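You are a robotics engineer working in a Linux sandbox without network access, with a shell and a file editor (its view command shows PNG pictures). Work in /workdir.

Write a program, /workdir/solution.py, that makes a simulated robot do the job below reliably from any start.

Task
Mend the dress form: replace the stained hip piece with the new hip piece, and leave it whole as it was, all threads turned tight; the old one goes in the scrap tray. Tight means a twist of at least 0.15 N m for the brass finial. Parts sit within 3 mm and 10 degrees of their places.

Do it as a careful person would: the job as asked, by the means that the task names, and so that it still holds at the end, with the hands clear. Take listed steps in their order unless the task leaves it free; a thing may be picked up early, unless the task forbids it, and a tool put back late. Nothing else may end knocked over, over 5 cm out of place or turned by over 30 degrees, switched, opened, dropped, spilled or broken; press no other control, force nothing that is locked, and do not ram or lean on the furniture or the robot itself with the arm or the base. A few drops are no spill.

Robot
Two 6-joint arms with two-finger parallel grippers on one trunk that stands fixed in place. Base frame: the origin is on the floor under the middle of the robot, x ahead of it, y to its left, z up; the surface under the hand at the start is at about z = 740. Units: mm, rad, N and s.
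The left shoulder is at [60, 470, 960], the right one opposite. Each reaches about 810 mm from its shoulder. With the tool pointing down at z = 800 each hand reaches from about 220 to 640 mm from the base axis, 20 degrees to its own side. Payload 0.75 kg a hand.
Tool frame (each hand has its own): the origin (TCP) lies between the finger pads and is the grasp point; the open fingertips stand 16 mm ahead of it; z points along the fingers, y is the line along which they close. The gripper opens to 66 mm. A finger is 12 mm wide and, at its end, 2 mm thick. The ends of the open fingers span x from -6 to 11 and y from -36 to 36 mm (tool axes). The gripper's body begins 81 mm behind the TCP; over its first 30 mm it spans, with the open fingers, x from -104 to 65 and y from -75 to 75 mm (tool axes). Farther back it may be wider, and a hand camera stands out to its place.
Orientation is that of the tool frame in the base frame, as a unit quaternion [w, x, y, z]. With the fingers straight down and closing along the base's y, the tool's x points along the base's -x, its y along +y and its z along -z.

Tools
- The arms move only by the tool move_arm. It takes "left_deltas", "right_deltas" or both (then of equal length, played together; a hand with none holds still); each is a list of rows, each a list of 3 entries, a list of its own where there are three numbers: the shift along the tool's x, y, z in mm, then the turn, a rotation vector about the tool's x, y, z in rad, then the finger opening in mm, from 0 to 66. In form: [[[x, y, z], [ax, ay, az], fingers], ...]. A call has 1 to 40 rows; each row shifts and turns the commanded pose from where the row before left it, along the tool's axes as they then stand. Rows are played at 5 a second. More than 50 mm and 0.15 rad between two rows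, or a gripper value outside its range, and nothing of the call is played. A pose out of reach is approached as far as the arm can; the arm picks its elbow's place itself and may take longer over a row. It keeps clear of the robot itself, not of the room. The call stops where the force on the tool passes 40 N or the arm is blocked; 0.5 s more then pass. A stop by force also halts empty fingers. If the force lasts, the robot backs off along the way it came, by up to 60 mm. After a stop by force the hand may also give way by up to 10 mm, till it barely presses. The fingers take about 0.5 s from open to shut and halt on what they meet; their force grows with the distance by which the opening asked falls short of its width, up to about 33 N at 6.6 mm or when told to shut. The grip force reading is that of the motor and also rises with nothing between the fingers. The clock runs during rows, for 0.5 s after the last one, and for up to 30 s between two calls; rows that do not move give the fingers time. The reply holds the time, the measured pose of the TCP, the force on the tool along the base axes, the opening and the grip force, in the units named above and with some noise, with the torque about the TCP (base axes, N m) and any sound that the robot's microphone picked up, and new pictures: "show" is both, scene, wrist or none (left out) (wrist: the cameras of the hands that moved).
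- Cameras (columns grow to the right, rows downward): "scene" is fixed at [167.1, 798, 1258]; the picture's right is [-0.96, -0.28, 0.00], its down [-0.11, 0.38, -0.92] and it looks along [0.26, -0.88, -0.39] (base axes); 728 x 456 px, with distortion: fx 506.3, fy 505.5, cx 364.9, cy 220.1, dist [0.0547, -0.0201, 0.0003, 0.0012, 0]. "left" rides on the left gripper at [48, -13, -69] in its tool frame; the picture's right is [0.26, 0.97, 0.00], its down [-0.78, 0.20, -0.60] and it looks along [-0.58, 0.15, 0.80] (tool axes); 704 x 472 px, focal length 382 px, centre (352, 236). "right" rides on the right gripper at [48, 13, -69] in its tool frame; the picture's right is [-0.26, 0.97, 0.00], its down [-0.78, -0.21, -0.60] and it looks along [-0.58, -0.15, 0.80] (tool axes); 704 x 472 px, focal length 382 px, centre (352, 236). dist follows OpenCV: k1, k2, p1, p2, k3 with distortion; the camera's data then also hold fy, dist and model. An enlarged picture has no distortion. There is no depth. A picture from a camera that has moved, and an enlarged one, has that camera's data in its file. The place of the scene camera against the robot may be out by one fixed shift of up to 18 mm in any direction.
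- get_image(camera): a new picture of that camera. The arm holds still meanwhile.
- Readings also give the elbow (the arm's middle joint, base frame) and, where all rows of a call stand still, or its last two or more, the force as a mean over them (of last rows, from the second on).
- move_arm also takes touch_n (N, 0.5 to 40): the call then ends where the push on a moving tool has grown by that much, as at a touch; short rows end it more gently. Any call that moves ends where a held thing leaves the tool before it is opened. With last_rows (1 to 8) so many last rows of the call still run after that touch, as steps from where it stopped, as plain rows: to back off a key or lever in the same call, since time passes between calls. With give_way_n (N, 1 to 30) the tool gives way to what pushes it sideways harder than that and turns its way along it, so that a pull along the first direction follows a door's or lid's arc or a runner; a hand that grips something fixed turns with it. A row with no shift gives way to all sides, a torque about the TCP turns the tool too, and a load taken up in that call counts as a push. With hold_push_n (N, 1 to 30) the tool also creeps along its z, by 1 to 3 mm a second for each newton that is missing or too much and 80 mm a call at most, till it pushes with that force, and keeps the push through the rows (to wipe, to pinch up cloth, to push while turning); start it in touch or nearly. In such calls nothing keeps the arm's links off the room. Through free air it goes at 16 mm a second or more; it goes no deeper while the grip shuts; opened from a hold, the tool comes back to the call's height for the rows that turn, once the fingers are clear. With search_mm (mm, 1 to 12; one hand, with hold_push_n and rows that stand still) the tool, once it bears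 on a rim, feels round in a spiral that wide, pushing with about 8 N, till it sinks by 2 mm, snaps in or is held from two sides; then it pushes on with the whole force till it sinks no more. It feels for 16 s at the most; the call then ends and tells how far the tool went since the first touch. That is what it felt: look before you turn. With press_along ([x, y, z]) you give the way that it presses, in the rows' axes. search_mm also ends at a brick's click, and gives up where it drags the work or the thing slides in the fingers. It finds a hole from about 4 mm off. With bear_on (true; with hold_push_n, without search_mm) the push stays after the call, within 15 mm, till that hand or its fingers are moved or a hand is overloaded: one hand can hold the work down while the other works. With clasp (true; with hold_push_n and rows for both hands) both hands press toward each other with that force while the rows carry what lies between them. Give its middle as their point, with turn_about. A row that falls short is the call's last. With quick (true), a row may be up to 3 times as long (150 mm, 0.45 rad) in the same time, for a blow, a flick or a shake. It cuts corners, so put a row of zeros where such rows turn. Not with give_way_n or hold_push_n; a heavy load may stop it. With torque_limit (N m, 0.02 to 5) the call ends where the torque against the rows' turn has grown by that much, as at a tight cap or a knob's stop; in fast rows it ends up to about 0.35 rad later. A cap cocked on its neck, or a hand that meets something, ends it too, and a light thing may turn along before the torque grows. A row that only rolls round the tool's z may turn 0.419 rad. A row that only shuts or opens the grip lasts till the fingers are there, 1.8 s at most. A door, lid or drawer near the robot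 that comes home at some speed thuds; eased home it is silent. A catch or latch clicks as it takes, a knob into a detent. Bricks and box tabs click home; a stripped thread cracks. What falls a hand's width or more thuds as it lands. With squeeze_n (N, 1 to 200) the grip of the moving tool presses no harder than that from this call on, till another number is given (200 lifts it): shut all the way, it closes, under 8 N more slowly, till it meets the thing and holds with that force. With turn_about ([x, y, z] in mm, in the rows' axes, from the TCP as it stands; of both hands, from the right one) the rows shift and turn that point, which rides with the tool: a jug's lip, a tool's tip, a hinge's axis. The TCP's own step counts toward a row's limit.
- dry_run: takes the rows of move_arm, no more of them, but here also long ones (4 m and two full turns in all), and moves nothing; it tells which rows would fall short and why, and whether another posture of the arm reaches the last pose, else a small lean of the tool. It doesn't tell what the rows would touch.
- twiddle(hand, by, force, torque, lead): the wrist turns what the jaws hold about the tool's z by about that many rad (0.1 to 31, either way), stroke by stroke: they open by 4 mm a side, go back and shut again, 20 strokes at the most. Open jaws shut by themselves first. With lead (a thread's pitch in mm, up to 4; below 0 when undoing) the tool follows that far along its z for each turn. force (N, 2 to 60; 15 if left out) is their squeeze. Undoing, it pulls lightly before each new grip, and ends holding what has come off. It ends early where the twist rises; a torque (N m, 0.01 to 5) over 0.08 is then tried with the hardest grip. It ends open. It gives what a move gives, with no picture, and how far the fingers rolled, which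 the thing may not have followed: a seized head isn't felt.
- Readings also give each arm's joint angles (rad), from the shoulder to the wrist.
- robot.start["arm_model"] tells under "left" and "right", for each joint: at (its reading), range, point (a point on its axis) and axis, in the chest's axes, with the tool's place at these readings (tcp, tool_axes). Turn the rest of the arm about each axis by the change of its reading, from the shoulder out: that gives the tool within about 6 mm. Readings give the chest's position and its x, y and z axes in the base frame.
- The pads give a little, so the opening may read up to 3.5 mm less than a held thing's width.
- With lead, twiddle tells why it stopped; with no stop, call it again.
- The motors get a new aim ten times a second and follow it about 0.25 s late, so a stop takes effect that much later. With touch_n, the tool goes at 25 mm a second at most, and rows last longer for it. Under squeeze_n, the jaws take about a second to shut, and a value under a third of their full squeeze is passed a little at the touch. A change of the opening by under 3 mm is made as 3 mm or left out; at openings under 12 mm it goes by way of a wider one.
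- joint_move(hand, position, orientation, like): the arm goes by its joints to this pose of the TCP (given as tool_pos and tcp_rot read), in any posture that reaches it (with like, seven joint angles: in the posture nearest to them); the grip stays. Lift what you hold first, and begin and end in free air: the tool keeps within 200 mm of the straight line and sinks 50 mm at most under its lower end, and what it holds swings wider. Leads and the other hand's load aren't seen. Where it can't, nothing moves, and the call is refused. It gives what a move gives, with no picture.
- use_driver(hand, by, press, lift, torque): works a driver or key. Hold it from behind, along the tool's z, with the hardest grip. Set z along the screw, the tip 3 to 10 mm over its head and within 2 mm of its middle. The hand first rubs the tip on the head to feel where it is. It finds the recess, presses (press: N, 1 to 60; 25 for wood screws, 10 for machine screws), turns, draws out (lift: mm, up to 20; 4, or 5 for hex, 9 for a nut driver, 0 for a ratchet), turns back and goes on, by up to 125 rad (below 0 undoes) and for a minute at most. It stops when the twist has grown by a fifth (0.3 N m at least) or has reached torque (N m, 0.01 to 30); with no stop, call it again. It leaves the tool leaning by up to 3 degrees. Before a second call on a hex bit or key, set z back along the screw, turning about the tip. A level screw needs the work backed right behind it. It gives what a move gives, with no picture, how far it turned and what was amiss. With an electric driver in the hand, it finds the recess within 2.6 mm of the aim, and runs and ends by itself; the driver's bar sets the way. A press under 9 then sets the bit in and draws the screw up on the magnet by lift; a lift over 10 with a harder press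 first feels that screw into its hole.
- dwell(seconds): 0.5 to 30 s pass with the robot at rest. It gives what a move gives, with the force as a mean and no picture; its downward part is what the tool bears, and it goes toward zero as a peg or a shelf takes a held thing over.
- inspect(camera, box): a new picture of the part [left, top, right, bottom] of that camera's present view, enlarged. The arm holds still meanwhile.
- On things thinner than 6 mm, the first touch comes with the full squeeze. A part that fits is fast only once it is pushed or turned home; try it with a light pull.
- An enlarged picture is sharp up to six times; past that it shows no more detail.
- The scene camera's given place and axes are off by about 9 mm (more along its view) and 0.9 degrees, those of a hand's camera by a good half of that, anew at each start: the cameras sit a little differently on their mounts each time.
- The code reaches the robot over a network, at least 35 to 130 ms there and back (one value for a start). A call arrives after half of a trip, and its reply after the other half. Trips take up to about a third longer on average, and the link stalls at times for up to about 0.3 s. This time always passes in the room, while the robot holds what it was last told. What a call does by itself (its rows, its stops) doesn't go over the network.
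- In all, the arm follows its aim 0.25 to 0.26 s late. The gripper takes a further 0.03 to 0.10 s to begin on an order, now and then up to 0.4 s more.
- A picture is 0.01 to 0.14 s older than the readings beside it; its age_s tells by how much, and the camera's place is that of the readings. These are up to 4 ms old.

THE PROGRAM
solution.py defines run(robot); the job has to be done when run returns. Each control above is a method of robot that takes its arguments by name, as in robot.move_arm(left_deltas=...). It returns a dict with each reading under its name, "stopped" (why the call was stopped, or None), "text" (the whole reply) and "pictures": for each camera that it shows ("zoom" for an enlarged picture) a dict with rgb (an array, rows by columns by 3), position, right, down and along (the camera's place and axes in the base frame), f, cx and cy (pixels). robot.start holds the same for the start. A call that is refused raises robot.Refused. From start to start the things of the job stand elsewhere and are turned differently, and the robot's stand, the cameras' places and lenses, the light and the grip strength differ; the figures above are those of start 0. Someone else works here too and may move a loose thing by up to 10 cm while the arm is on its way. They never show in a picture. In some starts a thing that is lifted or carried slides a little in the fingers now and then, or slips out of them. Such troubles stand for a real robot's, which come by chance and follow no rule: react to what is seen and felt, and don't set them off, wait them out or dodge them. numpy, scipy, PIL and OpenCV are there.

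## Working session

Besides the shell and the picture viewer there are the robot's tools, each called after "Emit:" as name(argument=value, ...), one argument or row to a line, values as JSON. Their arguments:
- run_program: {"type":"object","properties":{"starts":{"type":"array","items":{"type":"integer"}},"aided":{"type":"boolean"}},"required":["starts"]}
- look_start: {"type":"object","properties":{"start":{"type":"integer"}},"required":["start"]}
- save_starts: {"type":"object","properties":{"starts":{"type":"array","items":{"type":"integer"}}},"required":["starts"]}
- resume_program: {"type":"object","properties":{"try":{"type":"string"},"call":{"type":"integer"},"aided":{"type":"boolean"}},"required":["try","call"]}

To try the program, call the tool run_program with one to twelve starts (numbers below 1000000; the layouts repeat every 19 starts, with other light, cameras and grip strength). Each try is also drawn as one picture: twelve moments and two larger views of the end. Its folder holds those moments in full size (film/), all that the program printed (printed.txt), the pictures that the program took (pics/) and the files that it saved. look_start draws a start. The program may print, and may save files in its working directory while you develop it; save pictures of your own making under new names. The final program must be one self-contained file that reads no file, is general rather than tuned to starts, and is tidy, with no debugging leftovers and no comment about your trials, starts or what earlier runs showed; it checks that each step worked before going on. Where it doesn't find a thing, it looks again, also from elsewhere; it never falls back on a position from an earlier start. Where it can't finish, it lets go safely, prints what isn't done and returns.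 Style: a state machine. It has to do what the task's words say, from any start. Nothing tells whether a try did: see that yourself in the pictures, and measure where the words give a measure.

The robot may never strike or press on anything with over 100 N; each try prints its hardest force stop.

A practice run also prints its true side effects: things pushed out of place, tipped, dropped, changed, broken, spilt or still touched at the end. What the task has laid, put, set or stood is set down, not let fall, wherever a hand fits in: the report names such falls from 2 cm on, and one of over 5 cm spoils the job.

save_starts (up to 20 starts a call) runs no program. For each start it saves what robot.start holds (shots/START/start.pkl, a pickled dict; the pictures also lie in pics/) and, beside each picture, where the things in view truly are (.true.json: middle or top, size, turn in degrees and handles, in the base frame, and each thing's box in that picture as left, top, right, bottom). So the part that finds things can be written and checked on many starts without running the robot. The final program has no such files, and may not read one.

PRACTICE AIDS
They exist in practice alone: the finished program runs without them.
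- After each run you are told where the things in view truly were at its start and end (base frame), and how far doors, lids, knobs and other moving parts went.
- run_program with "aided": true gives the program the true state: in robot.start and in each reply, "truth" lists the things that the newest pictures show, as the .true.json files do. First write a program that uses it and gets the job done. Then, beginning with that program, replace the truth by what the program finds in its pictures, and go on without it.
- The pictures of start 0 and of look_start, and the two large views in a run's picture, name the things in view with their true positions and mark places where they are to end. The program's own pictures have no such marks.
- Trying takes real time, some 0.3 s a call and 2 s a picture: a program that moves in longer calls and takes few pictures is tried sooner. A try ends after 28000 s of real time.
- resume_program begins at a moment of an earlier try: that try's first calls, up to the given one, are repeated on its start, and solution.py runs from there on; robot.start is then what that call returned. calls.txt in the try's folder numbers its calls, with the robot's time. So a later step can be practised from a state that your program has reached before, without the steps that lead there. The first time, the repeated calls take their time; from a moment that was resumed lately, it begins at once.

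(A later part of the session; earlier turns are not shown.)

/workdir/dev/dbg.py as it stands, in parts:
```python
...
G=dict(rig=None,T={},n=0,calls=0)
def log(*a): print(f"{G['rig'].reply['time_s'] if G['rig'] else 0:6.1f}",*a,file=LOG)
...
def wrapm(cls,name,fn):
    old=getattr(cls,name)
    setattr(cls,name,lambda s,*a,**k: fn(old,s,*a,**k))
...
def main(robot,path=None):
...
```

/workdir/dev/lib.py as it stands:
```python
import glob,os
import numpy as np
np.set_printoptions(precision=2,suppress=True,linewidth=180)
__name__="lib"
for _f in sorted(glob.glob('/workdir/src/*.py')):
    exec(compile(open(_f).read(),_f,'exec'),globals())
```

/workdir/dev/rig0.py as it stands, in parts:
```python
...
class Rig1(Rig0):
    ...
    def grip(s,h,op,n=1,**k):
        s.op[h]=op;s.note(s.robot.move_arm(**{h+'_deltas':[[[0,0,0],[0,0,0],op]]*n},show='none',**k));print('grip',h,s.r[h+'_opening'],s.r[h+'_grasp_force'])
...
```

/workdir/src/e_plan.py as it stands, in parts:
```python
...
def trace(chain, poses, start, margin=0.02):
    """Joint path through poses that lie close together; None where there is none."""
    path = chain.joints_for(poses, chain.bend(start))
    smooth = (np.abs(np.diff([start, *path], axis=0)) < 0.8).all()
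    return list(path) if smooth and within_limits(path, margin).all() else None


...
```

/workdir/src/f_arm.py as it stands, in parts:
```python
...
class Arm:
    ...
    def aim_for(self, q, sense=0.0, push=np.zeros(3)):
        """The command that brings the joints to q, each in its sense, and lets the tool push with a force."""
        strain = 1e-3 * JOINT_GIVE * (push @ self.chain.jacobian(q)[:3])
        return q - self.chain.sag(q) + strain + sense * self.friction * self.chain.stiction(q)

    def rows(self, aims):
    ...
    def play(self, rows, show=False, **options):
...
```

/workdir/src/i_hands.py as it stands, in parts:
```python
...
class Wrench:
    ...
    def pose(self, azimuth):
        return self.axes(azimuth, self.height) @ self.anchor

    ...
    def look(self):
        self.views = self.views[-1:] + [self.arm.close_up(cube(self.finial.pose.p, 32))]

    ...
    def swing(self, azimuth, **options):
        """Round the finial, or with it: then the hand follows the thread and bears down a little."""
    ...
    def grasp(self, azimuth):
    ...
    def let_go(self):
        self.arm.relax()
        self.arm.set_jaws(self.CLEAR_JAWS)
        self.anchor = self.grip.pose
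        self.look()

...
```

```bash
cd /workdir; cat src/i_hands.py
```

```text
# ---------------------------------------------------------- handling parts

class Hands:
    """Takes parts, sets them down and threads them on the post."""

    def __init__(self, scene):
        self.scene, self.rig = scene, scene.rig
        self.grip = None

    def glance(self, arm, part, shift, turn):
        """Corrects a part's pose, or that of the form it sits on, by the arm's own camera."""
        doubt = part.doubt(shift, shift / 2, turn / 2, turn)
        if part in self.scene.stack:
            doubt = spread(shift, shift / 4, 0.01, turn * bool(part.shape.period))
        view = arm.close_up(cube(part.middle, part.shape.radius + 8 + shift))
        self.scene.fit({part: doubt}, [view], 2 * shift, OWN_EYE)

    def lookout(self, access):
        """Where the hand would come down lower than a loose part is tall, joint angles for a look from farther off."""
        chain, space = access.arm.chain, self.scene.space(access.arm)
        backed = chain.true_pose(access.backed)
        if not self.scene.on_post(access.place):
            for distance in (70, 45):
                path = trace(chain, between(backed, backed.backed(distance), 25), access.backed, 0.06)
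                if path and space.clearance(path[-1], access.grip.opening) > 10:
                    return path[-1:]
        return []

    def take(self, part, access):
        scene, arm, grip = self.scene, access.arm, access.grip
        scene.go_home(self.rig.other(arm))
        arm.jaws = grip.opening
        for q in self.lookout(access) + [access.backed]:
            scene.go(arm, q)
            self.glance(arm, part, 4.0, 4.0)
        arm.settle((part.pose @ grip.pose).backed(grip.backoff), within=2.0, tries=2)
        arm.glide(part.pose @ grip.pose, step=8)
        self.glance(arm, part, 2.0, 2.0)
        arm.settle(part.pose @ grip.pose, within=1.2, focus=Grip.PAD, tries=4)
        arm.set_jaws(0, squeeze_n=grip.squeeze)
        if abs(arm.opening - grip.width) > 3 + 0.1 * grip.width:
            raise Lost(part)
        self.hold(arm, part, grip)
        self.lift(arm)
        self.check_hold(arm)

    def hold(self, arm, part, grip):
        self.scene.stack.pop(part, None)
        self.grip = grip
        arm.hold(part)

    def lift(self, arm):
        """Straight up, off the post or off the table."""
        goal = arm.tool.raised(self.scene.rise(arm.held.pose))
        arm.glide(goal, step=5, free=False)
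        if arm.tool.p[2] < goal.p[2] - 12:
            raise Trouble(f"the {arm.held.name} doesn't come up")

    def still_holds(self, arm):
        return arm.jaws == 0 and arm.opening > 0.6 * self.grip.width

    def check_hold(self, arm):
        """Finds how the part lies in the fingers now, for it may have slid or swung."""
        part, scene = arm.held, self.scene
        if not self.still_holds(arm):
            raise Lost(part)
        view = arm.close_up(cube(part.middle, part.shape.radius + 14))
        pads, across, found = arm.tool(Grip.PAD), arm.tool.R[:, 1], []
        sinking = unit(across * across[2] - UP)
        for slide, swing in itertools.product((0, 5, 11), np.radians((0, 8, -8, 17, -17, 28, -28))):
            slip = Pose(pads + slide * sinking, rot_exp(swing * across)) @ Pose(-pads)
            guess = copy.copy(part)
            guess.pose = slip @ part.pose
            fit = Fit({guess: guess.doubt(3, 3, 4, 5)}, [view], scene.others(part), 6, OWN_EYE)
            found.append((fit.score(guess), fit.pose(guess)))
            if fit.score(guess) > 2 * SEEN:
                break
        score, pose = max(found, key=lambda hit: hit[0])
        if score < SEEN:
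            raise Lost(part)
        scene.put(part, pose)

    def lower(self, arm, goal, above=0):
        """Down, step by step, till the part bears on what is under it."""
        for depth in range(3 - above, 16, 3):
            before = arm.tool.p[2]
            arm.glide(goal.raised(-depth), step=2, free=False)
            if arm.tool.p[2] > max(before - 1.0, goal.p[2] - depth + 3.5):
                break
        arm.relax()

    def release(self, arm):
        arm.held = None
        arm.set_jaws(self.grip.opening)
        arm.glide(arm.tool.backed(self.grip.backoff), step=8, free=False)

    def set_down(self, access):
        scene, arm, part = self.scene, access.arm, access.arm.held
        scene.go_home(self.rig.other(arm))
        scene.go(arm, access.lifted)
        if scene.in_tray(part.at(access.place)):
            self.check_tray(self.rig.other(arm))
        self.check_hold(arm)
        goal = access.place @ arm.carry.inv()
        arm.glide(goal.raised(7), step=6)
        arm.settle(goal.raised(7), within=2.5, tries=2)
        self.lower(arm, goal)
        self.release(arm)
        part.pose = access.place
        self.glance(arm, part, 4.0, 5.0)

    def abandon(self, arm):
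        """Sets down by touch alone what the hand holds."""
        if arm.held:
            access = Reach(self.scene, arm.held).way_to_park(arm, self.grip)
            self.scene.go_home(self.rig.other(arm))
            self.scene.go(arm, access.lifted)
            self.lower(arm, access.place @ arm.carry.inv(), above=36)
            self.release(arm)

    def check_tray(self, watcher):
        tray, before = self.scene.tray, self.scene.tray.corners
        views = self.scene.look_round(watcher, tray.middle, 150, 380, 35, 1)
        self.scene.fit({tray: spread(3, 0.1, 0.01, 1.5)}, views, 8)
        if np.abs(tray.corners - before).max() > 6:
            raise Trouble("the scrap tray has moved")

    def thread(self, access):
        """Puts the part on the post while the other hand's camera watches."""
        scene, arm, part = self.scene, access.arm, access.arm.held
        watcher, turn = self.rig.other(arm), (scene.stand.pose.inv() @ access.place).yaw()

        def at(height):
            return scene.stand.pose.raised(height).spun(turn) @ arm.carry.inv()

        def height():
            return part.pose.p[2] - scene.stand.pose.p[2]

        def watch():
            points = np.r_[part.corners, [scene.stand.pose([0, 0, POST_TOP - 25])]]
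            view = watcher.close_up(cube(points[:, None], 8))
            scene.fit({part: part.doubt(1.0, 1.0, 1.5, 1.5), scene.stand: spread(0.5, 0.5, 0.01, 0.3)}, [view], 4)

        def line_up(above):
            for _ in range(3):
                arm.settle(at(above), within=0.6, focus=arm.carry.p, weights=np.array([1, 1, 0.3, 25, 25, 10]), tries=4)
                watch()
                if np.linalg.norm((part.pose.p - scene.stand.pose.p)[:2]) < 0.9:
                    break

        scene.go_home(watcher)
        scene.go(arm, access.lifted)
        self.check_hold(arm)
        size = part.shape.height / 2 + 40
        views = scene.look_round(watcher, scene.stand.pose([0, 0, POST_TOP - 25 + size]), size, 190, 8, 2)
        scene.fit({part: part.doubt(3, 3, 3, 3), scene.stand: spread(4, 2, 0.01, 3)}, views, 8)
        arm.glide(at(STUD_TOP + 6), step=5)
        if part.entry < STUD_TOP:
            arm.glide(at(part.entry + 5), step=4, free=False)
        line_up(part.entry + 5)
        steps = [part.entry - 6] + [z for z in (POST_TOP - 8, 160, 120, 80) if part.rest + 5 < z < part.entry]
        misses = 0
        while steps:
            arm.glide(at(steps[0]), step=2 if steps[0] > 190 else 4, free=False)
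            if height() < steps[0] + 3.7:
                steps.pop(0)
                continue
            misses += 1
            if misses > 5:
                raise Trouble(f"the {part.name} doesn't go on the post")
            arm.glide(at(height() + 5), step=2, free=False)
            watch()
            line_up(height())
        if height() > part.rest + 8:
            arm.glide(at(part.rest + 3), step=4, free=False)
        self.lower(arm, at(part.rest))
        self.view_seat(part, watcher)
        if height() > part.rest + 2.5:
            raise Trouble(f"the {part.name} sticks on the post")
        self.release(arm)
        self.view_seat(part, watcher)

    def view_seat(self, part, arm):
        """Finds from the side how a part sits on what is under it."""
        scene = self.scene
        views = scene.look_round(arm, part.middle - 10 * UP, part.shape.radius + 20, 190, 12, 1)
        scene.stack.pop(part, None)
        scene.fit({part: part.doubt(1.5, 3, 2, 4), scene.stand: spread(2, 1, 0.01, 2)}, views, 6)
        if self.rig.other(arm).held is not part:
            scene.mount(part)

    def seek(self, body):
        """Finds a lost thing again. A part that was over the post may have slid down it."""
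        scene, body = self.scene, self.scene.carrier(body)
        arm = scene.nearer((scene.stand.pose or Pose()).p)
        if body is scene.stand:
            scene.search(body)
            if scene.stack:
                self.view_seat(max(scene.stack, key=scene.stack.get), arm)
            return
        if isinstance(body, Part) and body.pose and scene.on_post(body.pose):
            turn = np.pi * (np.cos(body.pose.yaw() - scene.stand.pose.yaw()) < 0)
            scene.go_home(self.rig.other(arm))
            for height in np.arange(body.rest, body.seat - 0.1, -6):
                body.pose = scene.stand.pose.raised(height).spun(turn)
                with contextlib.suppress(Lost):
                    return self.view_seat(body, arm)
        scene.search(body)

    def get_clear(self, arm):
        """After trouble: lifts what is still held, or opens and draws back."""
        if arm.held and self.still_holds(arm):
            if self.scene.space(arm).clearance(arm.q, arm.opening, arm.load) < 12:
                self.lift(arm)
            return
        arm.held = None
        if arm.jaws == 0:
            arm.relax()
            arm.set_jaws(min(arm.opening + 22, OPEN) if arm.opening > 12 else 45)
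        if self.scene.space(arm).clearance(arm.q, arm.opening) < 20:
            paths = (trace(arm.chain, between(arm.tool, arm.tool.raised(4).backed(distance), 8), arm.q, 0.0)
                     for distance in (60, 45, 30, 20, 10))
            arm.follow(next(filter(None, paths), [arm.q]), free=False)


# -------------------------------------------------------- turning the finial

TIGHT, TIGHTENED_TO = 0.15, 0.22
PITCH, HARDEST = 1.0, 200


class Wrench:
    """One hand steadies the stand while the other turns the finial, stroke by stroke."""

    SPREAD_JAWS, PRESS = 50.0, 22.0
    CLEAR_JAWS, WIDTH, PADS_AT, BEAR_DOWN = 38.0, 24.0, 16.5, 5.0

    def __init__(self, hands):
        self.hands, self.scene, self.finial = hands, hands.scene, hands.scene.finial
        self.arm = self.scene.nearer(self.scene.stand.pose.p)
        self.helper = self.scene.rig.other(self.arm)
        self.height = self.scene.stack[self.finial]
        self.grip, self.azimuth, self.low, self.high = None, 0.0, 0.0, 0.0
        self.anchor = self.pressed_at = None
        self.views = []

    def __enter__(self):
        scene, arm = self.scene, self.arm
        scene.go_home(arm)
        self.steady()
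        backed = self.choose_sweep()
        arm.jaws = self.CLEAR_JAWS
        scene.go(arm, backed)
        self.look()
        self.measure(4.0)
        arm.settle(self.pose(self.azimuth).backed(30), within=2.0, tries=2)
        arm.glide(self.pose(self.azimuth), step=6)
        return self

    def __exit__(self, trouble, *_):
        if trouble is None:
            if not self.arm.held:
                self.swing((self.low + self.high) / 2)
                self.arm.glide(self.arm.tool.backed(30), step=8)
            self.helper.relax()
            self.helper.glide(self.helper.tool.raised(8), step=3, free=False)
            self.helper.glide(self.helper.tool.backed(70), step=8)

    def on_base(self, azimuth, dip):
        """The tool pose with both fingertips on the stand's base."""
        R = aim(azimuth, dip)
        return Pose(self.scene.stand.pose.p - 36 * level(azimuth) + 17 * UP - R @ [9, 0, 15.5], R)

    def steady(self):
        scene, helper = self.scene, self.helper
        space, options = scene.space(helper), []
        natural = heading(scene.stand.pose.p - helper.chain.shoulder)
        for off, dip in itertools.product(range(-70, 71, 10), (31, 35)):
            above = self.on_base(natural + off, dip).raised(10)
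            for _, q in helper.chain.postures([above]):
                back = trace(helper.chain, between(above, above.backed(70), 25), q, 0.06)
                gap = min(space.clearance(step, self.SPREAD_JAWS) for step in [q] + back) if back else 0
                if gap > 3:
                    cost = awkwardness(q) + awkwardness(back[-1]) + abs(off) + 15 * max(12 - gap, 0)
                    options.append((cost, natural + off, dip, back[-1]))
        if not options:
            raise Trouble("no hand can steady the stand")
        _, azimuth, dip, backed = min(options, key=lambda option: option[0])
        helper.jaws = self.SPREAD_JAWS
        scene.go(helper, backed, show=True)
        scene.fit({scene.stand: spread(4, 1, 0.01, 2)}, [helper.look()], 8)
        touching = self.on_base(azimuth, dip)
        helper.glide(touching.raised(10), step=8)
        helper.settle(touching.raised(10), within=2.0, tries=2)
        helper.glide(touching, step=3, free=False)
        helper.follow(helper.line(touching, 2), free=False, push=-self.PRESS * UP)
        self.pressed_at = scene.stand.pose.p

    def axes(self, azimuth, height):
        return Pose(self.scene.stand.pose([0, 0, height]), rot_z(np.radians(azimuth)))

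    def pose(self, azimuth):
        return self.axes(azimuth, self.height) @ self.anchor

    def choose_sweep(self):
        """Picks the grip and the azimuths between which the hand swings; returns joint angles to start from."""
        chain, space = self.arm.chain, self.scene.space(self.arm, [self.finial])
        self.azimuth = heading(self.scene.stand.pose.p - chain.shoulder)

        def posture(pose):
            found = [q for _, q in chain.postures([pose]) if q[4] > 0.3 and q[2] > 0.5 and abs(q[5]) < 1.9]
            return found[0] if found and space.clearance(found[0], self.CLEAR_JAWS) > 3 else None

        def works(grip, azimuth, *heights):
            return all(posture(self.axes(azimuth, z) @ grip.pose) is not None for z in heights)

        def limit(grip, step):
            azimuth = self.azimuth
            while works(grip, azimuth + step, self.finial.seat, STUD_TOP + 7):
                azimuth += step
            return azimuth

        grips = [Grip(self.PADS_AT, 0, dip, self.WIDTH, HARDEST, 0) for dip in (90, 80, 72, 62)]
        sweeps = [(grip, limit(grip, -10), limit(grip, 10)) for grip in grips
                  if works(grip, self.azimuth, STUD_TOP + HOVER)]
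        if not sweeps:
            raise Trouble("the finial is out of reach")
        self.grip, self.low, self.high = max(sweeps, key=lambda s: min(s[2] - s[1], 170) + 2 * s[0].dip)
        self.anchor = self.grip.pose
        return posture(self.pose(self.azimuth).backed(30))

    def look(self):
        self.views = self.views[-1:] + [self.arm.close_up(cube(self.finial.pose.p, 32))]

    def measure(self, shift=2.5):
        """Finds the form, and then its axis by the finial alone, for the ring and the bust have play."""
        scene, finial = self.scene, self.finial
        rise = 1.0 if len(self.views) > 1 else 0.3
        scene.fit({scene.stand: spread(shift, rise, 0.01, 1.5)}, self.views, 2 * shift, OWN_EYE)
        alone = Fit({finial: spread(1, rise, 0.5, 0)}, self.views, (), 2.0, OWN_EYE)
        if alone.score(finial) > SEEN:
            scene.put(scene.stand, scene.stand.pose.shifted((alone.pose(finial).p - finial.pose.p) * [1, 1, 0]))

    def swing(self, azimuth, **options):
        """Round the finial, or with it: then the hand follows the thread and bears down a little."""
        turning = self.arm.jaws == 0 and not self.arm.held
        if turning:
            self.height += (azimuth - self.azimuth) / 360 * PITCH
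            self.height = self.scene.stack[self.finial] = np.clip(self.height, self.finial.seat, self.finial.rest)
            self.scene.put(self.scene.stand, self.scene.stand.pose)
        count = int(abs(azimuth - self.azimuth) / 7) + 1
        poses = [self.pose(a) for a in np.linspace(self.azimuth, azimuth, count + 1)[1:]]
        path = trace(self.arm.chain, poses, self.arm.q)
        if path is None:
            raise Trouble("the hand can't swing round the finial")
        self.azimuth = azimuth
        self.arm.follow(path, free=not turning, push=-self.BEAR_DOWN * turning * UP, **options)

    def grasp(self, azimuth):
        self.swing(azimuth)
        self.look()
        self.measure()
        if np.linalg.norm(self.scene.stand.pose.p - self.pressed_at) > 9:
            raise Trouble("the stand has crept from under the fingers")
        self.arm.settle(self.pose(azimuth), within=1.0, focus=Grip.PAD, weights=np.array([1, 1, 0.5, 22, 22, 10]), tries=3)
        self.arm.set_jaws(0, squeeze_n=HARDEST)
        if abs(self.arm.opening - self.WIDTH) > 4:
            raise Trouble("the fingers miss the finial")
        self.anchor = self.axes(azimuth, self.height).inv() @ self.arm.tool

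    def let_go(self):
        self.arm.relax()
        self.arm.set_jaws(self.CLEAR_JAWS)
        self.anchor = self.grip.pose
        self.look()

    def comes_up(self):
        """A light pull tells whether the thread has let go; if so the hand now holds the finial."""
        before = self.arm.tool
        self.arm.glide(before.raised(8), step=3, free=False)
        if self.arm.tool.p[2] < before.p[2] + 3.5:
            self.arm.glide(before, step=3, free=False)
            return False
        self.finial.pose = self.arm.tool @ before.inv() @ self.finial.pose
        self.hands.hold(self.arm, self.finial, self.grip)
        return True

    def unscrew(self):
        """Turns the finial till it is free, and lifts it off."""
        turns_left = (self.finial.rest - self.height) / PITCH + 0.35
        while turns_left > -6:
            self.grasp(self.low)
            self.swing(self.high)
            turns_left -= (self.high - self.low) / 360
            if turns_left < 0 and self.comes_up():
                self.height = STUD_TOP + 7
                self.arm.glide(self.pose(self.azimuth), step=3, free=False)
                self.swing((self.low + self.high) / 2)
                return self.hands.lift(self.arm)
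            self.let_go()
        raise Trouble("the finial doesn't come loose")

    def tighten(self):
        """Turns till the twist is there or the pads slip; returns the greatest twist."""
        running, peak, slipped = [], 0.0, 0.0
        for _ in range(int(14 * 360 / (self.high - self.low))):
            self.grasp(self.high)
            twist = 0.0
            while self.azimuth > self.low + 1 and peak < TIGHTENED_TO and slipped < 90:
                step = 4 if twist > 0.06 else 13 if self.height < self.finial.seat + 1.5 else 40
                self.swing(max(self.azimuth - step, self.low), relax=False)
                running.append(-self.arm.twist / np.sin(np.radians(self.grip.dip)))
                twist = running[-1] - min(np.median(running), 0.09)
                slipped = slipped + step if 0.12 < peak > twist else 0.0
                peak = max(peak, twist)
            self.let_go()
            if peak >= TIGHTENED_TO or slipped >= 90:
                break
        return peak
```

```bash
cd /workdir; cat dev/dbg.py; cat solution.py; cat dev/lg.sh; ls dev runs | tr '\n' ' '
```

```text
"development logging: wraps the program's classes"
import sys; sys.path.insert(0,'/workdir/dev')
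import lib, pickle, time, os
from lib import *
LOG=open('log.txt','w',buffering=1)
G=dict(rig=None,T={},n=0,calls=0)
def log(*a): print(f"{G['rig'].reply['time_s'] if G['rig'] else 0:6.1f}",*a,file=LOG)
lib.log=log
def wrapm(cls,name,fn):
    old=getattr(cls,name)
    setattr(cls,name,lambda s,*a,**k: fn(old,s,*a,**k))
def _init(old,s,robot):
    class W:
        def __getattr__(w,k):
            f=getattr(robot,k)
            if not callable(f) or k=='Refused': return f
            def g(*a,**kw): G['calls']+=1;return f(*a,**kw)
            return g
    old(s,W());G['rig']=s
wrapm(Rig,'__init__',_init)
def _note(old,s,r):
    old(s,r)
    for t in r.get('truth',[]): G['T'][t['name']]=t
    if r['stopped']: log('STOP',r['stopped'])
wrapm(Rig,'note',_note)
def d6(a,b): d=a.to(b);return np.r_[d[:3],np.degrees(d[3:])].round(1)
def ps(p): return f"{p.p.round(1)} yaw{np.degrees(p.yaw()):.0f} tilt{p.tilt():.1f}"
def draw(v,bodies,others=(),size=520):
    S=[Sighting(b,v,[o for o in list(bodies)+list(others) if o is not b],1.0) for b in bodies]
    im=v.rgb[...,::-1].copy();im=(255*(im/255.)**0.8).astype(np.uint8)
    for b,s in zip(bodies,S):
        votes=s.pull(b.pose,v.camera,0.2)[4]
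        for u,k in zip(s.uv,votes): cv2.circle(im,tuple((u*16).astype(int)),20,(0,255,0) if k>0.4 else (0,0,255),-1,cv2.LINE_AA,4)
    return im
os.makedirs('f',exist_ok=True)
def _fit(old,s,spreads,views,others=(),reach=6.0,*a,**k):
    old(s,spreads,views,others,reach,*a,**k);G['n']+=1
    log(f"  fit#{G['n']}",len(views),' | '.join(f"{b.name} s{s.score(b):.2f} n{int(s._count[i].sum())} d{d6(b.pose,s.pose(b))} sd{s.doubt(b)[:3].round(1)}" for i,b in enumerate(s.bodies)))
    if len(views)<=4:
        B=[b.at(s.pose(b)) for b in s.bodies]
        cv2.imwrite(f"f/{G['n']:03d}.jpg",np.hstack([draw(v.nudged(d),B,others) for v,d in zip(views,s.state[len(B):])]),[1,80])
        if G.get('keep'):
            W=[copy.copy(v) for v in views]
            for w in W: w._tones={};w.hands=[Body(h.name,None,h.pose) for h in w.hands];w.rgb=cv2.imencode('.jpg',w.rgb,[1,97])[1]
            pickle.dump(dict(views=W,bodies=[(b.name,b.pose,s.pose(b),spreads[b],b.shape.height) for b in s.bodies],others=[(b.name,b.pose) for b in others],T=dict(G['T'])),open(f"f/{G['n']:03d}.pkl",'wb'))
wrapm(Fit,'__init__',_fit)
def _go(old,s,arm,q,**k):
    t=time.time();old(s,arm,q,**k);log('  go',arm.hand,q.round(2),'err',d6(arm.tool,arm.chain.true_pose(q))[:3])
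wrapm(Scene,'go',_go)
def _solve(old,s):
    n=old(s);log('calib',n,len(s.points),[round(s.doubt(c,c.postures([Pose([450,60*c.side,970],aim(-45*c.side,70))])[0][1]).item(),1) for c in s.chains]);return n
wrapm(Calibration,'solve',_solve)
def _settle(old,s,goal,*a,**k):
    c=G['calls'];b=d6(s.tool,goal);m=old(s,goal,*a,**k);log('  settle',s.hand,b,'->',d6(s.tool,goal),f"miss {m:.1f} n{G['calls']-c}");return m
wrapm(Arm,'settle',_settle)
def _glide(old,s,goal,*a,**k):
    old(s,goal,*a,**k);log('  glide',s.hand,goal.p.round(0),'left',d6(s.tool,goal),'F',s.rig.reply[s.hand+'_force'])
wrapm(Arm,'glide',_glide)
def _jaws(old,s,o,**k):
    old(s,o,**k);log('  jaws',s.hand,o,k,s.opening)
wrapm(Arm,'set_jaws',_jaws)
def truth(): return '; '.join(f"{k[:14]} {t['centre']} {t['yaw']} {t['tilt']}" for k,t in G['T'].items() if 'centre' in t and 'leaf' not in k)
def dump(sc,name,J=None,state='decide'):
    pickle.dump(dict(state=state,time=sc.rig.reply['time_s'],pos=[sc.rig.reply[h+'_tool_pos'] for h in HANDS],tight=J and J.tight,grip=J and J.hands.grip,missing=J and [b.name for b in J.missing],poses={b.name:b.pose for b in sc.bodies},floor=sc.floor,top=sc.table_top,stack={b.name:z for b,z in sc.stack.items()},T=G['T'],calls=G['calls'],
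        arms=[dict(faults=a.chain.faults,q=a.q,command=a.command,friction=a.friction,doubt=a.doubt,drift=a.drift,jaws=a.jaws,held=a.held and a.held.name,carry=a.carry) for a in sc.rig.arms],
        start={k:v if k!='pictures' else {h:dict(p,rgb=np.zeros(p['rgb'].shape[:2]+(0,),np.uint8)) for h,p in v.items()} for k,v in sc.rig.robot.start.items()}),open(name,'wb'))

def _state(name):
    def w(old,s):
        G['job']=s;log(f"== {name} call {G['calls']}",s.part.name if s.part and name in('take','put') else '');log('   T',truth())
        if name in('decide','recover','put') and s.explored: dump(s.scene,f"s{G['calls']}.pkl",s,name)
        try: return old(s)
        except Exception as e: log('!!',repr(e));raise
    wrapm(Job,name,w)
for n in 'explore decide unscrew take put tighten inspect recover'.split(): _state(n)
def _way(old,s,*a):
    t=time.time();w=old(s,*a);log(f'  way {w.arm.hand} dip{w.grip.dip} az{heading((w.place@w.grip.pose).R@[-1,0,1]):.0f} cost{w.cost:.0f}',ps(w.place),f'{time.time()-t:.0f}s');return w
wrapm(Reach,'way_to_take',_way);wrapm(Reach,'way_to_put',_way)
def _meas(old,s,*a):
    old(s,*a);log(f'  height {s.height:.2f} stand',ps(s.scene.stand.pose),[(G['T'].get(k,{}).get('centre'),G['T'].get(k,{}).get('yaw')) for k in('dress form stand','brass finial')])
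wrapm(Wrench,'measure',_meas)
def _swing(old,s,az,**k):
    old(s,az,**k)
    if s.arm.jaws==0: log(f'  swing {az:.0f} twist {s.arm.twist:.2f} open {s.arm.opening} off',d6(s.arm.tool,s.pose(az))[:3],'F',s.scene.rig.reply[s.arm.hand+'_force'],'H',s.helper.tool.p.round(1),s.scene.rig.reply[s.helper.hand+'_force'])
wrapm(Wrench,'swing',_swing)
def resume(robot,path):
    D=pickle.load(open(path,'rb'))
    class W:
        def __getattr__(s,k): return getattr(robot,k)
    w=W();w.start=D['start']
    J=Job(w);sc=J.scene;by={b.name:b for b in sc.bodies}
    for b in sc.bodies: b.pose=D['poses'][b.name]
    sc.floor=D['floor'];sc.table_top=D.get('top',([260,-500],[900,500]));sc.stack={by[n]:z for n,z in D['stack'].items()};G['T']=D['T'];G['calls']=D['calls']
    for a,d in zip(J.rig.arms,D['arms']):
        a.chain.faults=d['faults'];a.q=d['q'];a.command=d['command'];a.friction=d['friction'];a.doubt=d['doubt'];a.drift=d['drift'];a.jaws=d['jaws'];a.held=d['held'] and by[d['held']];a.carry=d['carry']
    J.explored=True;J.tight=D['tight'];J.hands.grip=D['grip'];J.missing=[by[n] for n in D['missing']]
    J.rig.note(J.rig.robot.dwell(seconds=0.5))
    J.state=State[D.get('state','decide').upper()]
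    return J

SERVO=open('servo.pkl','wb')
def _play(old,s,rows,*a,**k):
    q0=s.q
    old(s,rows,*a,**k);r=s.rig.reply
    pickle.dump(dict(hand=s.hand,t=r['time_s'],q0=q0,q=s.q,command=s.command,F=r[s.hand+'_force'],M=r[s.hand+'_wrist_torque'],held=bool(s.held),jaws=s.jaws,n=len(rows),tag=G.get('tag'),friction=s.friction),SERVO);SERVO.flush();G['tag']=None
wrapm(Arm,'play',_play)
def _follow(old,s,path,free=True,relax=True,**k):
    G['tag']=('follow',np.array([s.q,*path])[-5:],free,relax);return old(s,path,free,relax,**k)
wrapm(Arm,'follow',_follow)
def _nudge(old,s,q,*a,**k):
    G['tag']=('nudge',np.array([s.q,q]),True,True);return old(s,q,*a,**k)
wrapm(Arm,'nudge',_nudge)
def main(robot,path=None):
    try:
        if robot.start['time_s']>0:
            if path is None:
                for f in sorted(glob.glob('/workdir/runs/*/s[0-9]*.pkl'),reverse=True):
                    D=pickle.load(open(f,'rb'))
                    if abs(D.get('time',-9)-robot.start['time_s'])<1.0 and np.abs(np.array(D['pos'])-[robot.start[h+'_tool_pos'] for h in HANDS]).max()<1.5: path=f;break
            log('resume',path);J=resume(robot,path);J.run(J.state)
        else: Job(robot).run()
    finally: log('END',truth())
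import sys; sys.path.insert(0,'/workdir/dev')
from dbg import *
def run(robot):
    Job.PATIENCE=4
    main(robot)
#!/bin/bash
# lg.sh RUN_START [from-time [to-time]] : compact log
awk -v a=${2:-0} -v b=${3:-99999} '$1>=a && $1<=b' /workdir/runs/$1/log.txt | grep -v '   T' | sed -E 's/ sd\[[^]]*\]//g; s/ +/ /g; s/\[ /[/g; s/ \]/]/g; s/-0\. /0 /g; s/([0-9])\.([] ])/\1\2/g' | cut -c1-${W:-150}
dev: P.pkl __pycache__ cal_0.pkl cal_1.pkl cal_10.pkl cal_11.pkl cal_12.pkl cal_13.pkl cal_14.pkl cal_15.pkl cal_16.pkl cal_17.pkl cal_18.pkl cal_2.pkl cal_3.pkl cal_4.pkl cal_5.pkl cal_6.pkl cal_7.pkl cal_8.pkl cal_9.pkl dbg.py dv.py ed.py faults0.pkl faults0b.pkl fit1.py fit2.py fit3.py found_0.pkl found_1.pkl found_10.pkl found_11.pkl found_12.pkl found_13.pkl found_14.pkl found_15.pkl found_16.pkl found_17.pkl found_18.pkl found_2.pkl found_3.pkl found_4.pkl found_5.pkl found_6.pkl found_7.pkl found_8.pkl found_9.pkl kin.py lg.sh lib.py r.py rig0.py sfm.py shopt.py shp.py sv.py t_acc.py t_cal.py t_cal2.py t_cal3.py t_cal4.py t_fing.py t_log.py t_o2.py t_o3.py t_ortho.py t_plan.py t_sag.py t_scan.py t_servo.py t_srv.py t_srv2.py t_survey.py t_table.py t_table2.py top_0.pkl top_1.pkl top_10.pkl top_11.pkl top_12.pkl top_13.pkl top_14.pkl top_15.pkl top_16.pkl top_17.pkl top_18.pkl top_2.pkl top_3.pkl top_4.pkl top_5.pkl top_6.pkl top_7.pkl top_8.pkl top_9.pkl x.py  runs: 002_start0 003_start0 004_start0 005_start0 006_start0 007_start0 008_start0 009_start0 010_start0 011_start0 012_start0 013_start0 014_start0 015_start0 016_start0 017_start0 018_start0 019_start0 020_start0 021_start0 021_start1 021_start2 021_start3 022_start10 022_start11 022_start12 022_start13 022_start14 022_start15 022_start4 022_start5 022_start6 022_start7 022_start8 022_start9 023_start16 023_start17 023_start18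 024_start0 024_start16 025_start17 025_start4 026_start0 026_start17 026_start4 026_start7 027_start7 028_start7 029_start7 030_start4 030_start7 031_start0 031_start1 031_start16 031_start17 031_start18 031_start4 031_start5 031_start9 
```

```bash
cd /workdir; for s in 0 1 5 16 4; do echo "== $s"; ls runs/031_start$s/*.pkl | xargs -n1 basename | tr '\n' ' '; echo; grep '==' runs/031_start$s/log.txt | tail -7; done; ls runs/031_start0; tail -3 runs/031_start0/calls.txt
```

```text
== 0
s153.pkl s163.pkl s171.pkl s179.pkl s188.pkl s197.pkl s207.pkl s218.pkl s227.pkl s259.pkl s268.pkl s28.pkl s295.pkl s304.pkl s322.pkl s326.pkl s334.pkl s341.pkl s363.pkl s563.pkl servo.pkl 
 822.2 == decide call 334 
 822.2 == take call 334 finial
 835.8 == put call 341 finial
 886.7 == decide call 363 
 886.7 == tighten call 363 
1180.4 == decide call 563 
1180.4 == inspect call 563 
== 1
s113.pkl s124.pkl s144.pkl s153.pkl s160.pkl s168.pkl s176.pkl s185.pkl s194.pkl s204.pkl s212.pkl s239.pkl s251.pkl s276.pkl s284.pkl s29.pkl s307.pkl s318.pkl s338.pkl s518.pkl servo.pkl 
 828.0 == decide call 307 
 828.0 == take call 307 finial
 865.6 == put call 318 finial
 912.2 == decide call 338 
 912.2 == tighten call 338 
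1204.3 == decide call 518 
1204.3 == inspect call 518 
== 5
s154.pkl s164.pkl s176.pkl s186.pkl s194.pkl s203.pkl s211.pkl s221.pkl s224.pkl s232.pkl s241.pkl s249.pkl s261.pkl s28.pkl s292.pkl s302.pkl s325.pkl s334.pkl s350.pkl s351.pkl s376.pkl s386.pkl s408.pkl s639.pkl servo.pkl 
 922.2 == decide call 376 
 922.2 == take call 376 finial
 940.6 == put call 386 finial
 977.8 == decide call 408 
 977.8 == tighten call 408 
1301.5 == decide call 639 
1301.5 == inspect call 639 
== 16
s182.pkl s193.pkl s205.pkl s213.pkl s220.pkl s228.pkl s238.pkl s249.pkl s258.pkl s267.pkl s270.pkl s279.pkl s28.pkl s288.pkl s297.pkl s306.pkl s332.pkl s342.pkl s350.pkl s360.pkl s403.pkl s413.pkl s436.pkl s444.pkl s465.pkl s688.pkl servo.pkl 
 997.9 == decide call 436 
 997.9 == take call 436 finial
1020.0 == put call 444 finial
1063.8 == decide call 465 
1063.8 == tighten call 465 
1384.9 == decide call 688 
1384.9 == inspect call 688 
== 4
s108.pkl s28.pkl servo.pkl 
   0.0 == explore call 0 
 146.6 == decide call 28 
 146.6 == unscrew call 28 
 352.9 == recover call 108 
 352.9 == recover call 108 
 352.9 == recover call 108 
calls.txt
f
film
film.png
log.txt
pics
printed.txt
s153.pkl
s163.pkl
s171.pkl
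s179.pkl
s188.pkl
s197.pkl
s207.pkl
s218.pkl
s227.pkl
s259.pkl
s268.pkl
s28.pkl
s295.pkl
s304.pkl
s322.pkl
s326.pkl
s334.pkl
s341.pkl
s363.pkl
s563.pkl
servo.pkl
solution.py
573 1213.3 s move_arm
574 1213.4 s inspect
575 1218.4 s move_arm
```

```bash
cd /workdir; for s in 0 1 5 16; do echo "== $s"; grep swing runs/031_start$s/log.txt | tail -22 | awk '{printf "%s:%s ", $3, $5}'; echo; done
```

```text
== 0
-2:-0.02 -15:-0.04 -28:-0.02 -41:-0.05 -54:-0.04 -67:-0.04 -80:0.01 -93:-0.09 -106:-0.09 -119:0.00 -123:-0.05 24:-0.02 11:-0.07 -2:-0.00 -15:-0.03 -28:-0.08 -41:-0.14 -45:-0.14 -49:-0.14 -53:-0.09 -66:-0.20 -70:-0.26 
== 1
74:-0.07 61:-0.06 48:-0.07 35:-0.05 22:-0.06 9:-0.08 -4:-0.03 -17:-0.01 -30:-0.08 -43:-0.05 -45:-0.06 152:-0.06 139:-0.08 126:-0.10 113:-0.20 109:-0.20 105:-0.22 101:-0.17 97:-0.16 93:-0.19 89:-0.23 85:-0.29 
== 5
-92:-0.06 -105:-0.05 -118:0.01 -124:-0.00 3:0.01 -10:-0.09 -23:-0.03 -36:-0.03 -49:-0.02 -62:-0.06 -75:-0.02 -88:-0.00 -101:0.00 -114:-0.08 -124:-0.00 3:-0.03 -10:-0.08 -23:-0.06 -36:-0.08 -49:-0.14 -53:-0.23 -57:-0.27 
== 16
-35:-0.03 -48:-0.01 -61:-0.04 -74:-0.07 -87:-0.04 -100:-0.02 -110:-0.11 17:0.02 4:0.02 -9:0.01 -22:-0.04 -35:-0.10 -39:-0.05 -52:-0.10 -56:-0.19 -60:-0.21 -64:-0.21 -68:-0.15 -72:-0.12 -76:-0.10 -80:-0.16 -84:-0.31 
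```

```bash
cd /workdir; cat > dev/x_torque.py <<'EOF'
"experiment: compare torque_limit stops with the twist reading and the finial's true turn"
from dbg import *
import dbg
def tr():
    return [(G['T'].get(k,{}).get('centre'),G['T'].get(k,{}).get('yaw')) for k in('dress form stand','brass finial')]
def limited(s,lim,most=30):
    arm=s.arm
    az=np.arange(s.azimuth-1,max(s.azimuth-most,s.low),-1.0)
    if len(az)<8: return False
    path=trace(arm.chain,[s.pose(a) for a in az],arm.q)
    senses=np.clip(np.diff([arm.q,*path],axis=0)*len(path)/0.004,-1,1)
    y0=arm.tool;t0=arm.twist;why=None
    try: arm.play(arm.rows([arm.aim_for(q,se) for q,se in zip(path,senses)]),show=True,torque_limit=lim)
    except Trouble as e: why=str(e)[-70:]
    turned=np.degrees(y0.to(arm.tool)[5]);s.azimuth+=turned
    log(f'  X lim {lim} turned {turned:.1f} twist {t0:.2f}->{arm.twist:.2f} M',s.scene.rig.reply[arm.hand+'_wrist_torque'],'open',arm.opening,tr(),why,[k for k in s.scene.rig.reply if 'sound' in k or 'crack' in k], 'crack' in s.scene.rig.reply['text'])
    return True
def _tighten(old,s):
    lib.TIGHTENED_TO=0.09
    peak=old(s)
    log('  X first',peak,'dip',s.grip.dip,tr())
    s.BEAR_DOWN=0.0
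    for lim in (0.08,0.12,0.16,0.2,0.25,0.3,0.36):
        s.grasp(s.high-10*(int(lim*100)%3))
        limited(s,lim,38)
        s.let_go()
    s.grasp(s.high)
    out=[]
    while s.azimuth>s.low+5:
        s.swing(s.azimuth-5,relax=False);out.append(round(-s.arm.twist,2))
    s.let_go();s.arm.look()
    log('  X slip',[float(o) for o in out],tr())
    return 0.3
wrapm(Wrench,'tighten',_tighten)
EOF
cat > solution.py <<'EOF'
import sys; sys.path.insert(0,'/workdir/dev')
from dbg import *
import x_torque
def run(robot):
    Job.PATIENCE=5
    main(robot)
EOF
cat dev/lib.py; grep -n "twist > 0.06\|0.12 < peak" src/i_hands.py
```

```text
import glob,os
import numpy as np
np.set_printoptions(precision=2,suppress=True,linewidth=180)
__name__="lib"
for _f in sorted(glob.glob('/workdir/src/*.py')):
    exec(compile(open(_f).read(),_f,'exec'),globals())
412:                step = 4 if twist > 0.06 else 13 if self.height < self.finial.seat + 1.5 else 40
416:                slipped = slipped + step if 0.12 < peak > twist else 0.0
```

Emit:
run_program(
  starts=[17,18,9,4,2,3,6,12],
  aided=true,
)

```text
start 17: the program ran to its end; ended at 1481 s after 707 calls; force stops 0; side effects: none; picture: runs/032_start17/film.png
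truly, at the start (base frame, mm): dress form stand middle [453.0, -52.0, 851.0], turned -98.0 degrees; new hip piece middle [513.0, 203.0, 783.0], turned -14.0 degrees; bust piece middle [451.0, -52.0, 894.0], turned -98.0 degrees; oak neck ring middle [453.0, -52.0, 943.0], turned -98.0 degrees; brass finial middle [453.0, -52.0, 964.0], turned -98.0 degrees; stained hip piece middle [453.0, -52.0, 819.0], turned -98.0 degrees; form scrap top [398.0, -360.0, 744.0], turned -76.0 degrees; scrap tray middle [398.0, -360.0, 757.0], turned -76.0 degrees; spare part board middle [467.0, 247.0, 746.0], turned -88.0 degrees
truly, at the end (base frame, mm): dress form stand middle [454.0, -54.0, 851.0], turned -100.0 degrees; new hip piece middle [455.0, -55.0, 819.0], turned -100.0 degrees; bust piece middle [452.0, -53.0, 894.0], turned -101.0 degrees; oak neck ring middle [454.0, -54.0, 943.0], turned 115.0 degrees; brass finial middle [454.0, -54.0, 964.0], turned 58.0 degrees; stained hip piece middle [408.0, -355.0, 775.0], turned -75.0 degrees; form scrap top [398.0, -360.0, 744.0], turned -76.0 degrees; scrap tray middle [398.0, -360.0, 757.0], turned -76.0 degrees
PUT: the stand is not where it was
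The finial is tightened to 0.30 N m.
The dress form is mended and the stained hip piece is in the scrap tray.

start 18: the program ran to its end; ended at 1612 s after 854 calls; force stops 0; side effects: none; picture: runs/032_start18/film.png
truly, at the start (base frame, mm): dress form stand middle [500.0, -94.0, 851.0], turned -49.0 degrees; new hip piece middle [503.0, 287.0, 778.0], turned 31.0 degrees; bust piece middle [498.0, -95.0, 894.0], turned -49.0 degrees; oak neck ring middle [500.0, -94.0, 943.0], turned -49.0 degrees; brass finial middle [500.0, -94.0, 964.0], turned -49.0 degrees; stained hip piece middle [500.0, -94.0, 819.0], turned -49.0 degrees; form scrap top [358.0, -342.0, 744.0], turned -92.0 degrees; scrap tray middle [358.0, -342.0, 757.0], turned -92.0 degrees; spare part board middle [428.0, 217.0, 746.0], turned -117.0 degrees
truly, at the end (base frame, mm): dress form stand middle [500.0, -104.0, 851.0], turned -59.0 degrees; new hip piece middle [500.0, -104.0, 819.0], turned -57.0 degrees; bust piece middle [498.0, -105.0, 894.0], turned -57.0 degrees; oak neck ring middle [499.0, -104.0, 943.0], turned -71.0 degrees; brass finial middle [500.0, -104.0, 964.0], turned 98.0 degrees; stained hip piece middle [356.0, -353.0, 775.0], turned -77.0 degrees; form scrap top [358.0, -342.0, 744.0], turned -92.0 degrees; scrap tray middle [358.0, -342.0, 757.0], turned -92.0 degrees
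TAKE: the stained hip piece is not where it was
The finial is tightened to 0.30 N m.
The dress form is mended and the stained hip piece is in the scrap tray.

start 9: the program ran to its end; ended at 1584 s after 804 calls; force stops 0; side effects: none; picture: runs/032_start9/film.png
truly, at the start (base frame, mm): dress form stand middle [467.0, 98.0, 851.0], turned -46.0 degrees; new hip piece middle [408.0, 313.0, 780.0], turned 47.0 degrees; bust piece middle [465.0, 96.0, 894.0], turned -46.0 degrees; oak neck ring middle [467.0, 98.0, 943.0], turned -46.0 degrees; brass finial middle [467.0, 98.0, 964.0], turned -46.0 degrees; stained hip piece middle [467.0, 98.0, 819.0], turned -46.0 degrees; form scrap top [372.0, -131.0, 744.0], turned -100.0 degrees; scrap tray middle [372.0, -131.0, 757.0], turned -100.0 degrees; spare part board middle [339.0, 386.0, 746.0], turned -77.0 degrees
truly, at the end (base frame, mm): dress form stand middle [461.0, 103.0, 851.0], turned -49.0 degrees; new hip piece middle [461.0, 103.0, 819.0], turned -47.0 degrees; bust piece middle [460.0, 101.0, 894.0], turned -47.0 degrees; oak neck ring middle [462.0, 102.0, 943.0], turned -8.0 degrees; brass finial middle [461.0, 103.0, 964.0], turned 24.0 degrees; stained hip piece middle [389.0, -113.0, 775.0], turned -71.0 degrees; form scrap top [372.0, -131.0, 744.0], turned -100.0 degrees; spare part board middle [339.0, 386.0, 746.0], turned -77.0 degrees
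UNSCREW: the finial doesn't come up
RECOVER: the left arm stopped: stopped in row 8 (left hand): the held thing left the tool; the commanded pose is now the measured one
PUT: the neck ring is not where it was
PUT: the right arm stopped: right hand out of reach, approached as far as the arm can
The finial is tightened to 0.30 N m.
The dress form is mended and the stained hip piece is in the scrap tray.

start 4: the program ran to its end; ended at 802 s after 330 calls; force stops 0; side effects: form hips is still touched; picture: runs/032_start4/film.png
truly, at the start (base frame, mm): dress form stand middle [379.0, 38.0, 851.0], turned -90.0 degrees; new hip piece middle [372.0, 314.0, 783.0], turned -94.0 degrees; bust piece middle [377.0, 38.0, 894.0], turned -90.0 degrees; oak neck ring middle [379.0, 38.0, 943.0], turned -90.0 degrees; brass finial middle [379.0, 38.0, 964.0], turned -90.0 degrees; stained hip piece middle [379.0, 38.0, 819.0], turned -90.0 degrees; form scrap top [418.0, -364.0, 744.0], turned -109.0 degrees; spare part board middle [392.0, 321.0, 746.0], turned -97.0 degrees
truly, at the end (base frame, mm): dress form stand middle [389.0, 60.0, 851.0], turned -60.0 degrees; new hip piece middle [317.0, 475.0, 1114.0], turned -6.0 degrees; bust piece middle [547.0, 37.0, 784.0], turned -72.0 degrees; oak neck ring middle [321.0, -118.0, 745.0], turned -46.0 degrees; brass finial middle [508.0, 152.0, 756.0], turned -22.0 degrees; stained hip piece middle [437.0, -355.0, 775.0], turned 86.0 degrees; form scrap top [419.0, -364.0, 744.0], turned -109.0 degrees; scrap tray middle [419.0, -364.0, 757.0], turned -109.0 degrees; spare part board middle [392.0, 321.0, 746.0], turned -97.0 degrees
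UNSCREW: the stand has crept from under the fingers
UNSCREW: the stand has crept from under the fingers
PUT: the right arm stopped: right hand out of reach, approached as far as the arm can
PUT: the left arm stopped: stopped in row 6 (left hand): the held thing left the tool; the commanded pose is now the measured one
PUT: the new hip piece doesn't go on the post
Not done: the new hip piece is not on the form; the bust piece is not on the form; the neck ring is not on the form; the finial is not on the form; the finial has not been tightened

start 2: the program ran to its end; ended at 1606 s after 648 calls; force stops 0; side effects: none; picture: runs/032_start2/film.png
truly, at the start (base frame, mm): dress form stand middle [367.0, 1.0, 851.0], turned -23.0 degrees; new hip piece middle [450.0, 221.0, 783.0], turned 129.0 degrees; bust piece middle [366.0, -1.0, 894.0], turned -23.0 degrees; oak neck ring middle [367.0, 1.0, 943.0], turned -23.0 degrees; brass finial middle [367.0, 1.0, 964.0], turned -23.0 degrees; stained hip piece middle [367.0, 1.0, 819.0], turned -23.0 degrees; form scrap top [430.0, -207.0, 744.0], turned -90.0 degrees; spare part board middle [395.0, 268.0, 746.0], turned -121.0 degrees; scrap tray middle [430.0, -207.0, 757.0], turned -90.0 degrees
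truly, at the end (base frame, mm): dress form stand middle [340.0, 50.0, 851.0], turned -34.0 degrees; new hip piece middle [339.0, 50.0, 819.0], turned 148.0 degrees; bust piece middle [338.0, 48.0, 894.0], turned -30.0 degrees; oak neck ring middle [339.0, 51.0, 943.0], turned 34.0 degrees; brass finial middle [340.0, 50.0, 968.0], turned -33.0 degrees; stained hip piece middle [431.0, -217.0, 775.0], turned 105.0 degrees; form scrap top [431.0, -206.0, 744.0], turned -90.0 degrees; spare part board middle [395.0, 268.0, 746.0], turned -121.0 degrees
UNSCREW: the right arm stopped: stopped in row 7 (right hand): the held thing left the tool; the commanded pose is now the measured one
TIGHTEN: the finial is not where it was
RECOVER: the finial is nowhere to be seen
Not done: the finial is not on the form; the finial has not been tightened

start 3: the program ran to its end; ended at 1550 s after 853 calls; force stops 0; side effects: none; picture: runs/032_start3/film.png
truly, at the start (base frame, mm): dress form stand middle [428.0, -58.0, 851.0], turned -35.0 degrees; new hip piece middle [502.0, 256.0, 783.0], turned -180.0 degrees; bust piece middle [427.0, -59.0, 894.0], turned -35.0 degrees; oak neck ring middle [428.0, -58.0, 943.0], turned -35.0 degrees; brass finial middle [428.0, -58.0, 964.0], turned -35.0 degrees; stained hip piece middle [428.0, -58.0, 819.0], turned -35.0 degrees; form scrap top [393.0, -287.0, 744.0], turned -125.0 degrees; scrap tray middle [393.0, -287.0, 757.0], turned -125.0 degrees; spare part board middle [443.0, 246.0, 746.0], turned -71.0 degrees
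truly, at the end (base frame, mm): dress form stand middle [417.0, -70.0, 851.0], turned -74.0 degrees; new hip piece middle [417.0, -70.0, 819.0], turned 107.0 degrees; bust piece middle [415.0, -71.0, 894.0], turned -73.0 degrees; oak neck ring middle [416.0, -70.0, 943.0], turned 59.0 degrees; brass finial middle [417.0, -70.0, 964.0], turned 19.0 degrees; stained hip piece middle [390.0, -270.0, 775.0], turned -35.0 degrees; form scrap top [394.0, -286.0, 744.0], turned -125.0 degrees; scrap tray middle [394.0, -286.0, 757.0], turned -125.0 degrees
PUT: the new hip piece doesn't go on the post
TIGHTEN: the stand has crept from under the fingers
The finial is tightened to 0.30 N m.
TAKE: the left arm stopped: left hand out of reach, approached as far as the arm can
TAKE: the right arm stopped: stopped in row 8 (right hand): the held thing left the tool; the commanded pose is now the measured one
The dress form is mended and the stained hip piece is in the scrap tray.

start 6: the program ran to its end; ended at 1668 s after 871 calls; force stops 0; side effects: none; picture: runs/032_start6/film.png
truly, at the start (base frame, mm): dress form stand middle [292.0, 72.0, 851.0], turned -96.0 degrees; new hip piece middle [350.0, 273.0, 783.0], turned 51.0 degrees; bust piece middle [290.0, 72.0, 894.0], turned -96.0 degrees; oak neck ring middle [292.0, 72.0, 943.0], turned -96.0 degrees; brass finial middle [292.0, 72.0, 964.0], turned -96.0 degrees; stained hip piece middle [292.0, 72.0, 819.0], turned -96.0 degrees; form scrap top [414.0, -304.0, 744.0], turned -52.0 degrees; spare part board middle [384.0, 303.0, 746.0], turned -85.0 degrees
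truly, at the end (base frame, mm): dress form stand middle [302.0, 83.0, 851.0], turned -145.0 degrees; new hip piece middle [302.0, 82.0, 819.0], turned 34.0 degrees; bust piece middle [301.0, 84.0, 894.0], turned -144.0 degrees; oak neck ring middle [302.0, 82.0, 943.0], turned -174.0 degrees; brass finial middle [302.0, 83.0, 964.0], turned -25.0 degrees; stained hip piece middle [406.0, -312.0, 775.0], turned 128.0 degrees; form scrap top [416.0, -303.0, 744.0], turned -52.0 degrees; spare part board middle [384.0, 303.0, 746.0], turned -85.0 degrees; scrap tray middle [416.0, -303.0, 757.0], turned -52.0 degrees
PUT: the stand is not where it was
TIGHTEN: the stand is not where it was
TAKE: the left arm stopped: stopped in row 7 (left hand): the held thing left the tool; the commanded pose is now the measured one
The finial is tightened to 0.30 N m.
The dress form is mended and the stained hip piece is in the scrap tray.

start 12: the program ran to its end; ended at 1051 s after 432 calls; force stops 1, the hardest at 44 N; side effects: form finial is still touched; picture: runs/032_start12/film.png
truly, at the start (base frame, mm): dress form stand middle [294.0, 181.0, 851.0], turned -86.0 degrees; new hip piece middle [355.0, 376.0, 783.0], turned 111.0 degrees; bust piece middle [292.0, 181.0, 894.0], turned -86.0 degrees; oak neck ring middle [294.0, 181.0, 943.0], turned -86.0 degrees; brass finial middle [294.0, 181.0, 964.0], turned -86.0 degrees; stained hip piece middle [294.0, 181.0, 819.0], turned -86.0 degrees; form scrap top [310.0, -179.0, 744.0], turned -127.0 degrees; spare part board middle [373.0, 439.0, 746.0], turned -108.0 degrees
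truly, at the end (base frame, mm): dress form stand middle [353.0, 132.0, 851.0], turned -89.0 degrees; new hip piece middle [353.0, 132.0, 819.0], turned 90.0 degrees; bust piece middle [351.0, 132.0, 894.0], turned -89.0 degrees; oak neck ring middle [355.0, 132.0, 943.0], turned 41.0 degrees; brass finial middle [309.0, 479.0, 1123.0], turned -78.0 degrees; stained hip piece middle [334.0, -167.0, 775.0], turned -52.0 degrees; form scrap top [310.0, -179.0, 744.0], turned -127.0 degrees; spare part board middle [373.0, 439.0, 746.0], turned -108.0 degrees
PUT: the neck ring is not where it was
PUT: the neck ring is not where it was
PUT: the finial is not where it was
RECOVER: the finial doesn't come up
PUT: the finial is not where it was
Not done: the finial is not on the form; the finial has not been tightened
```

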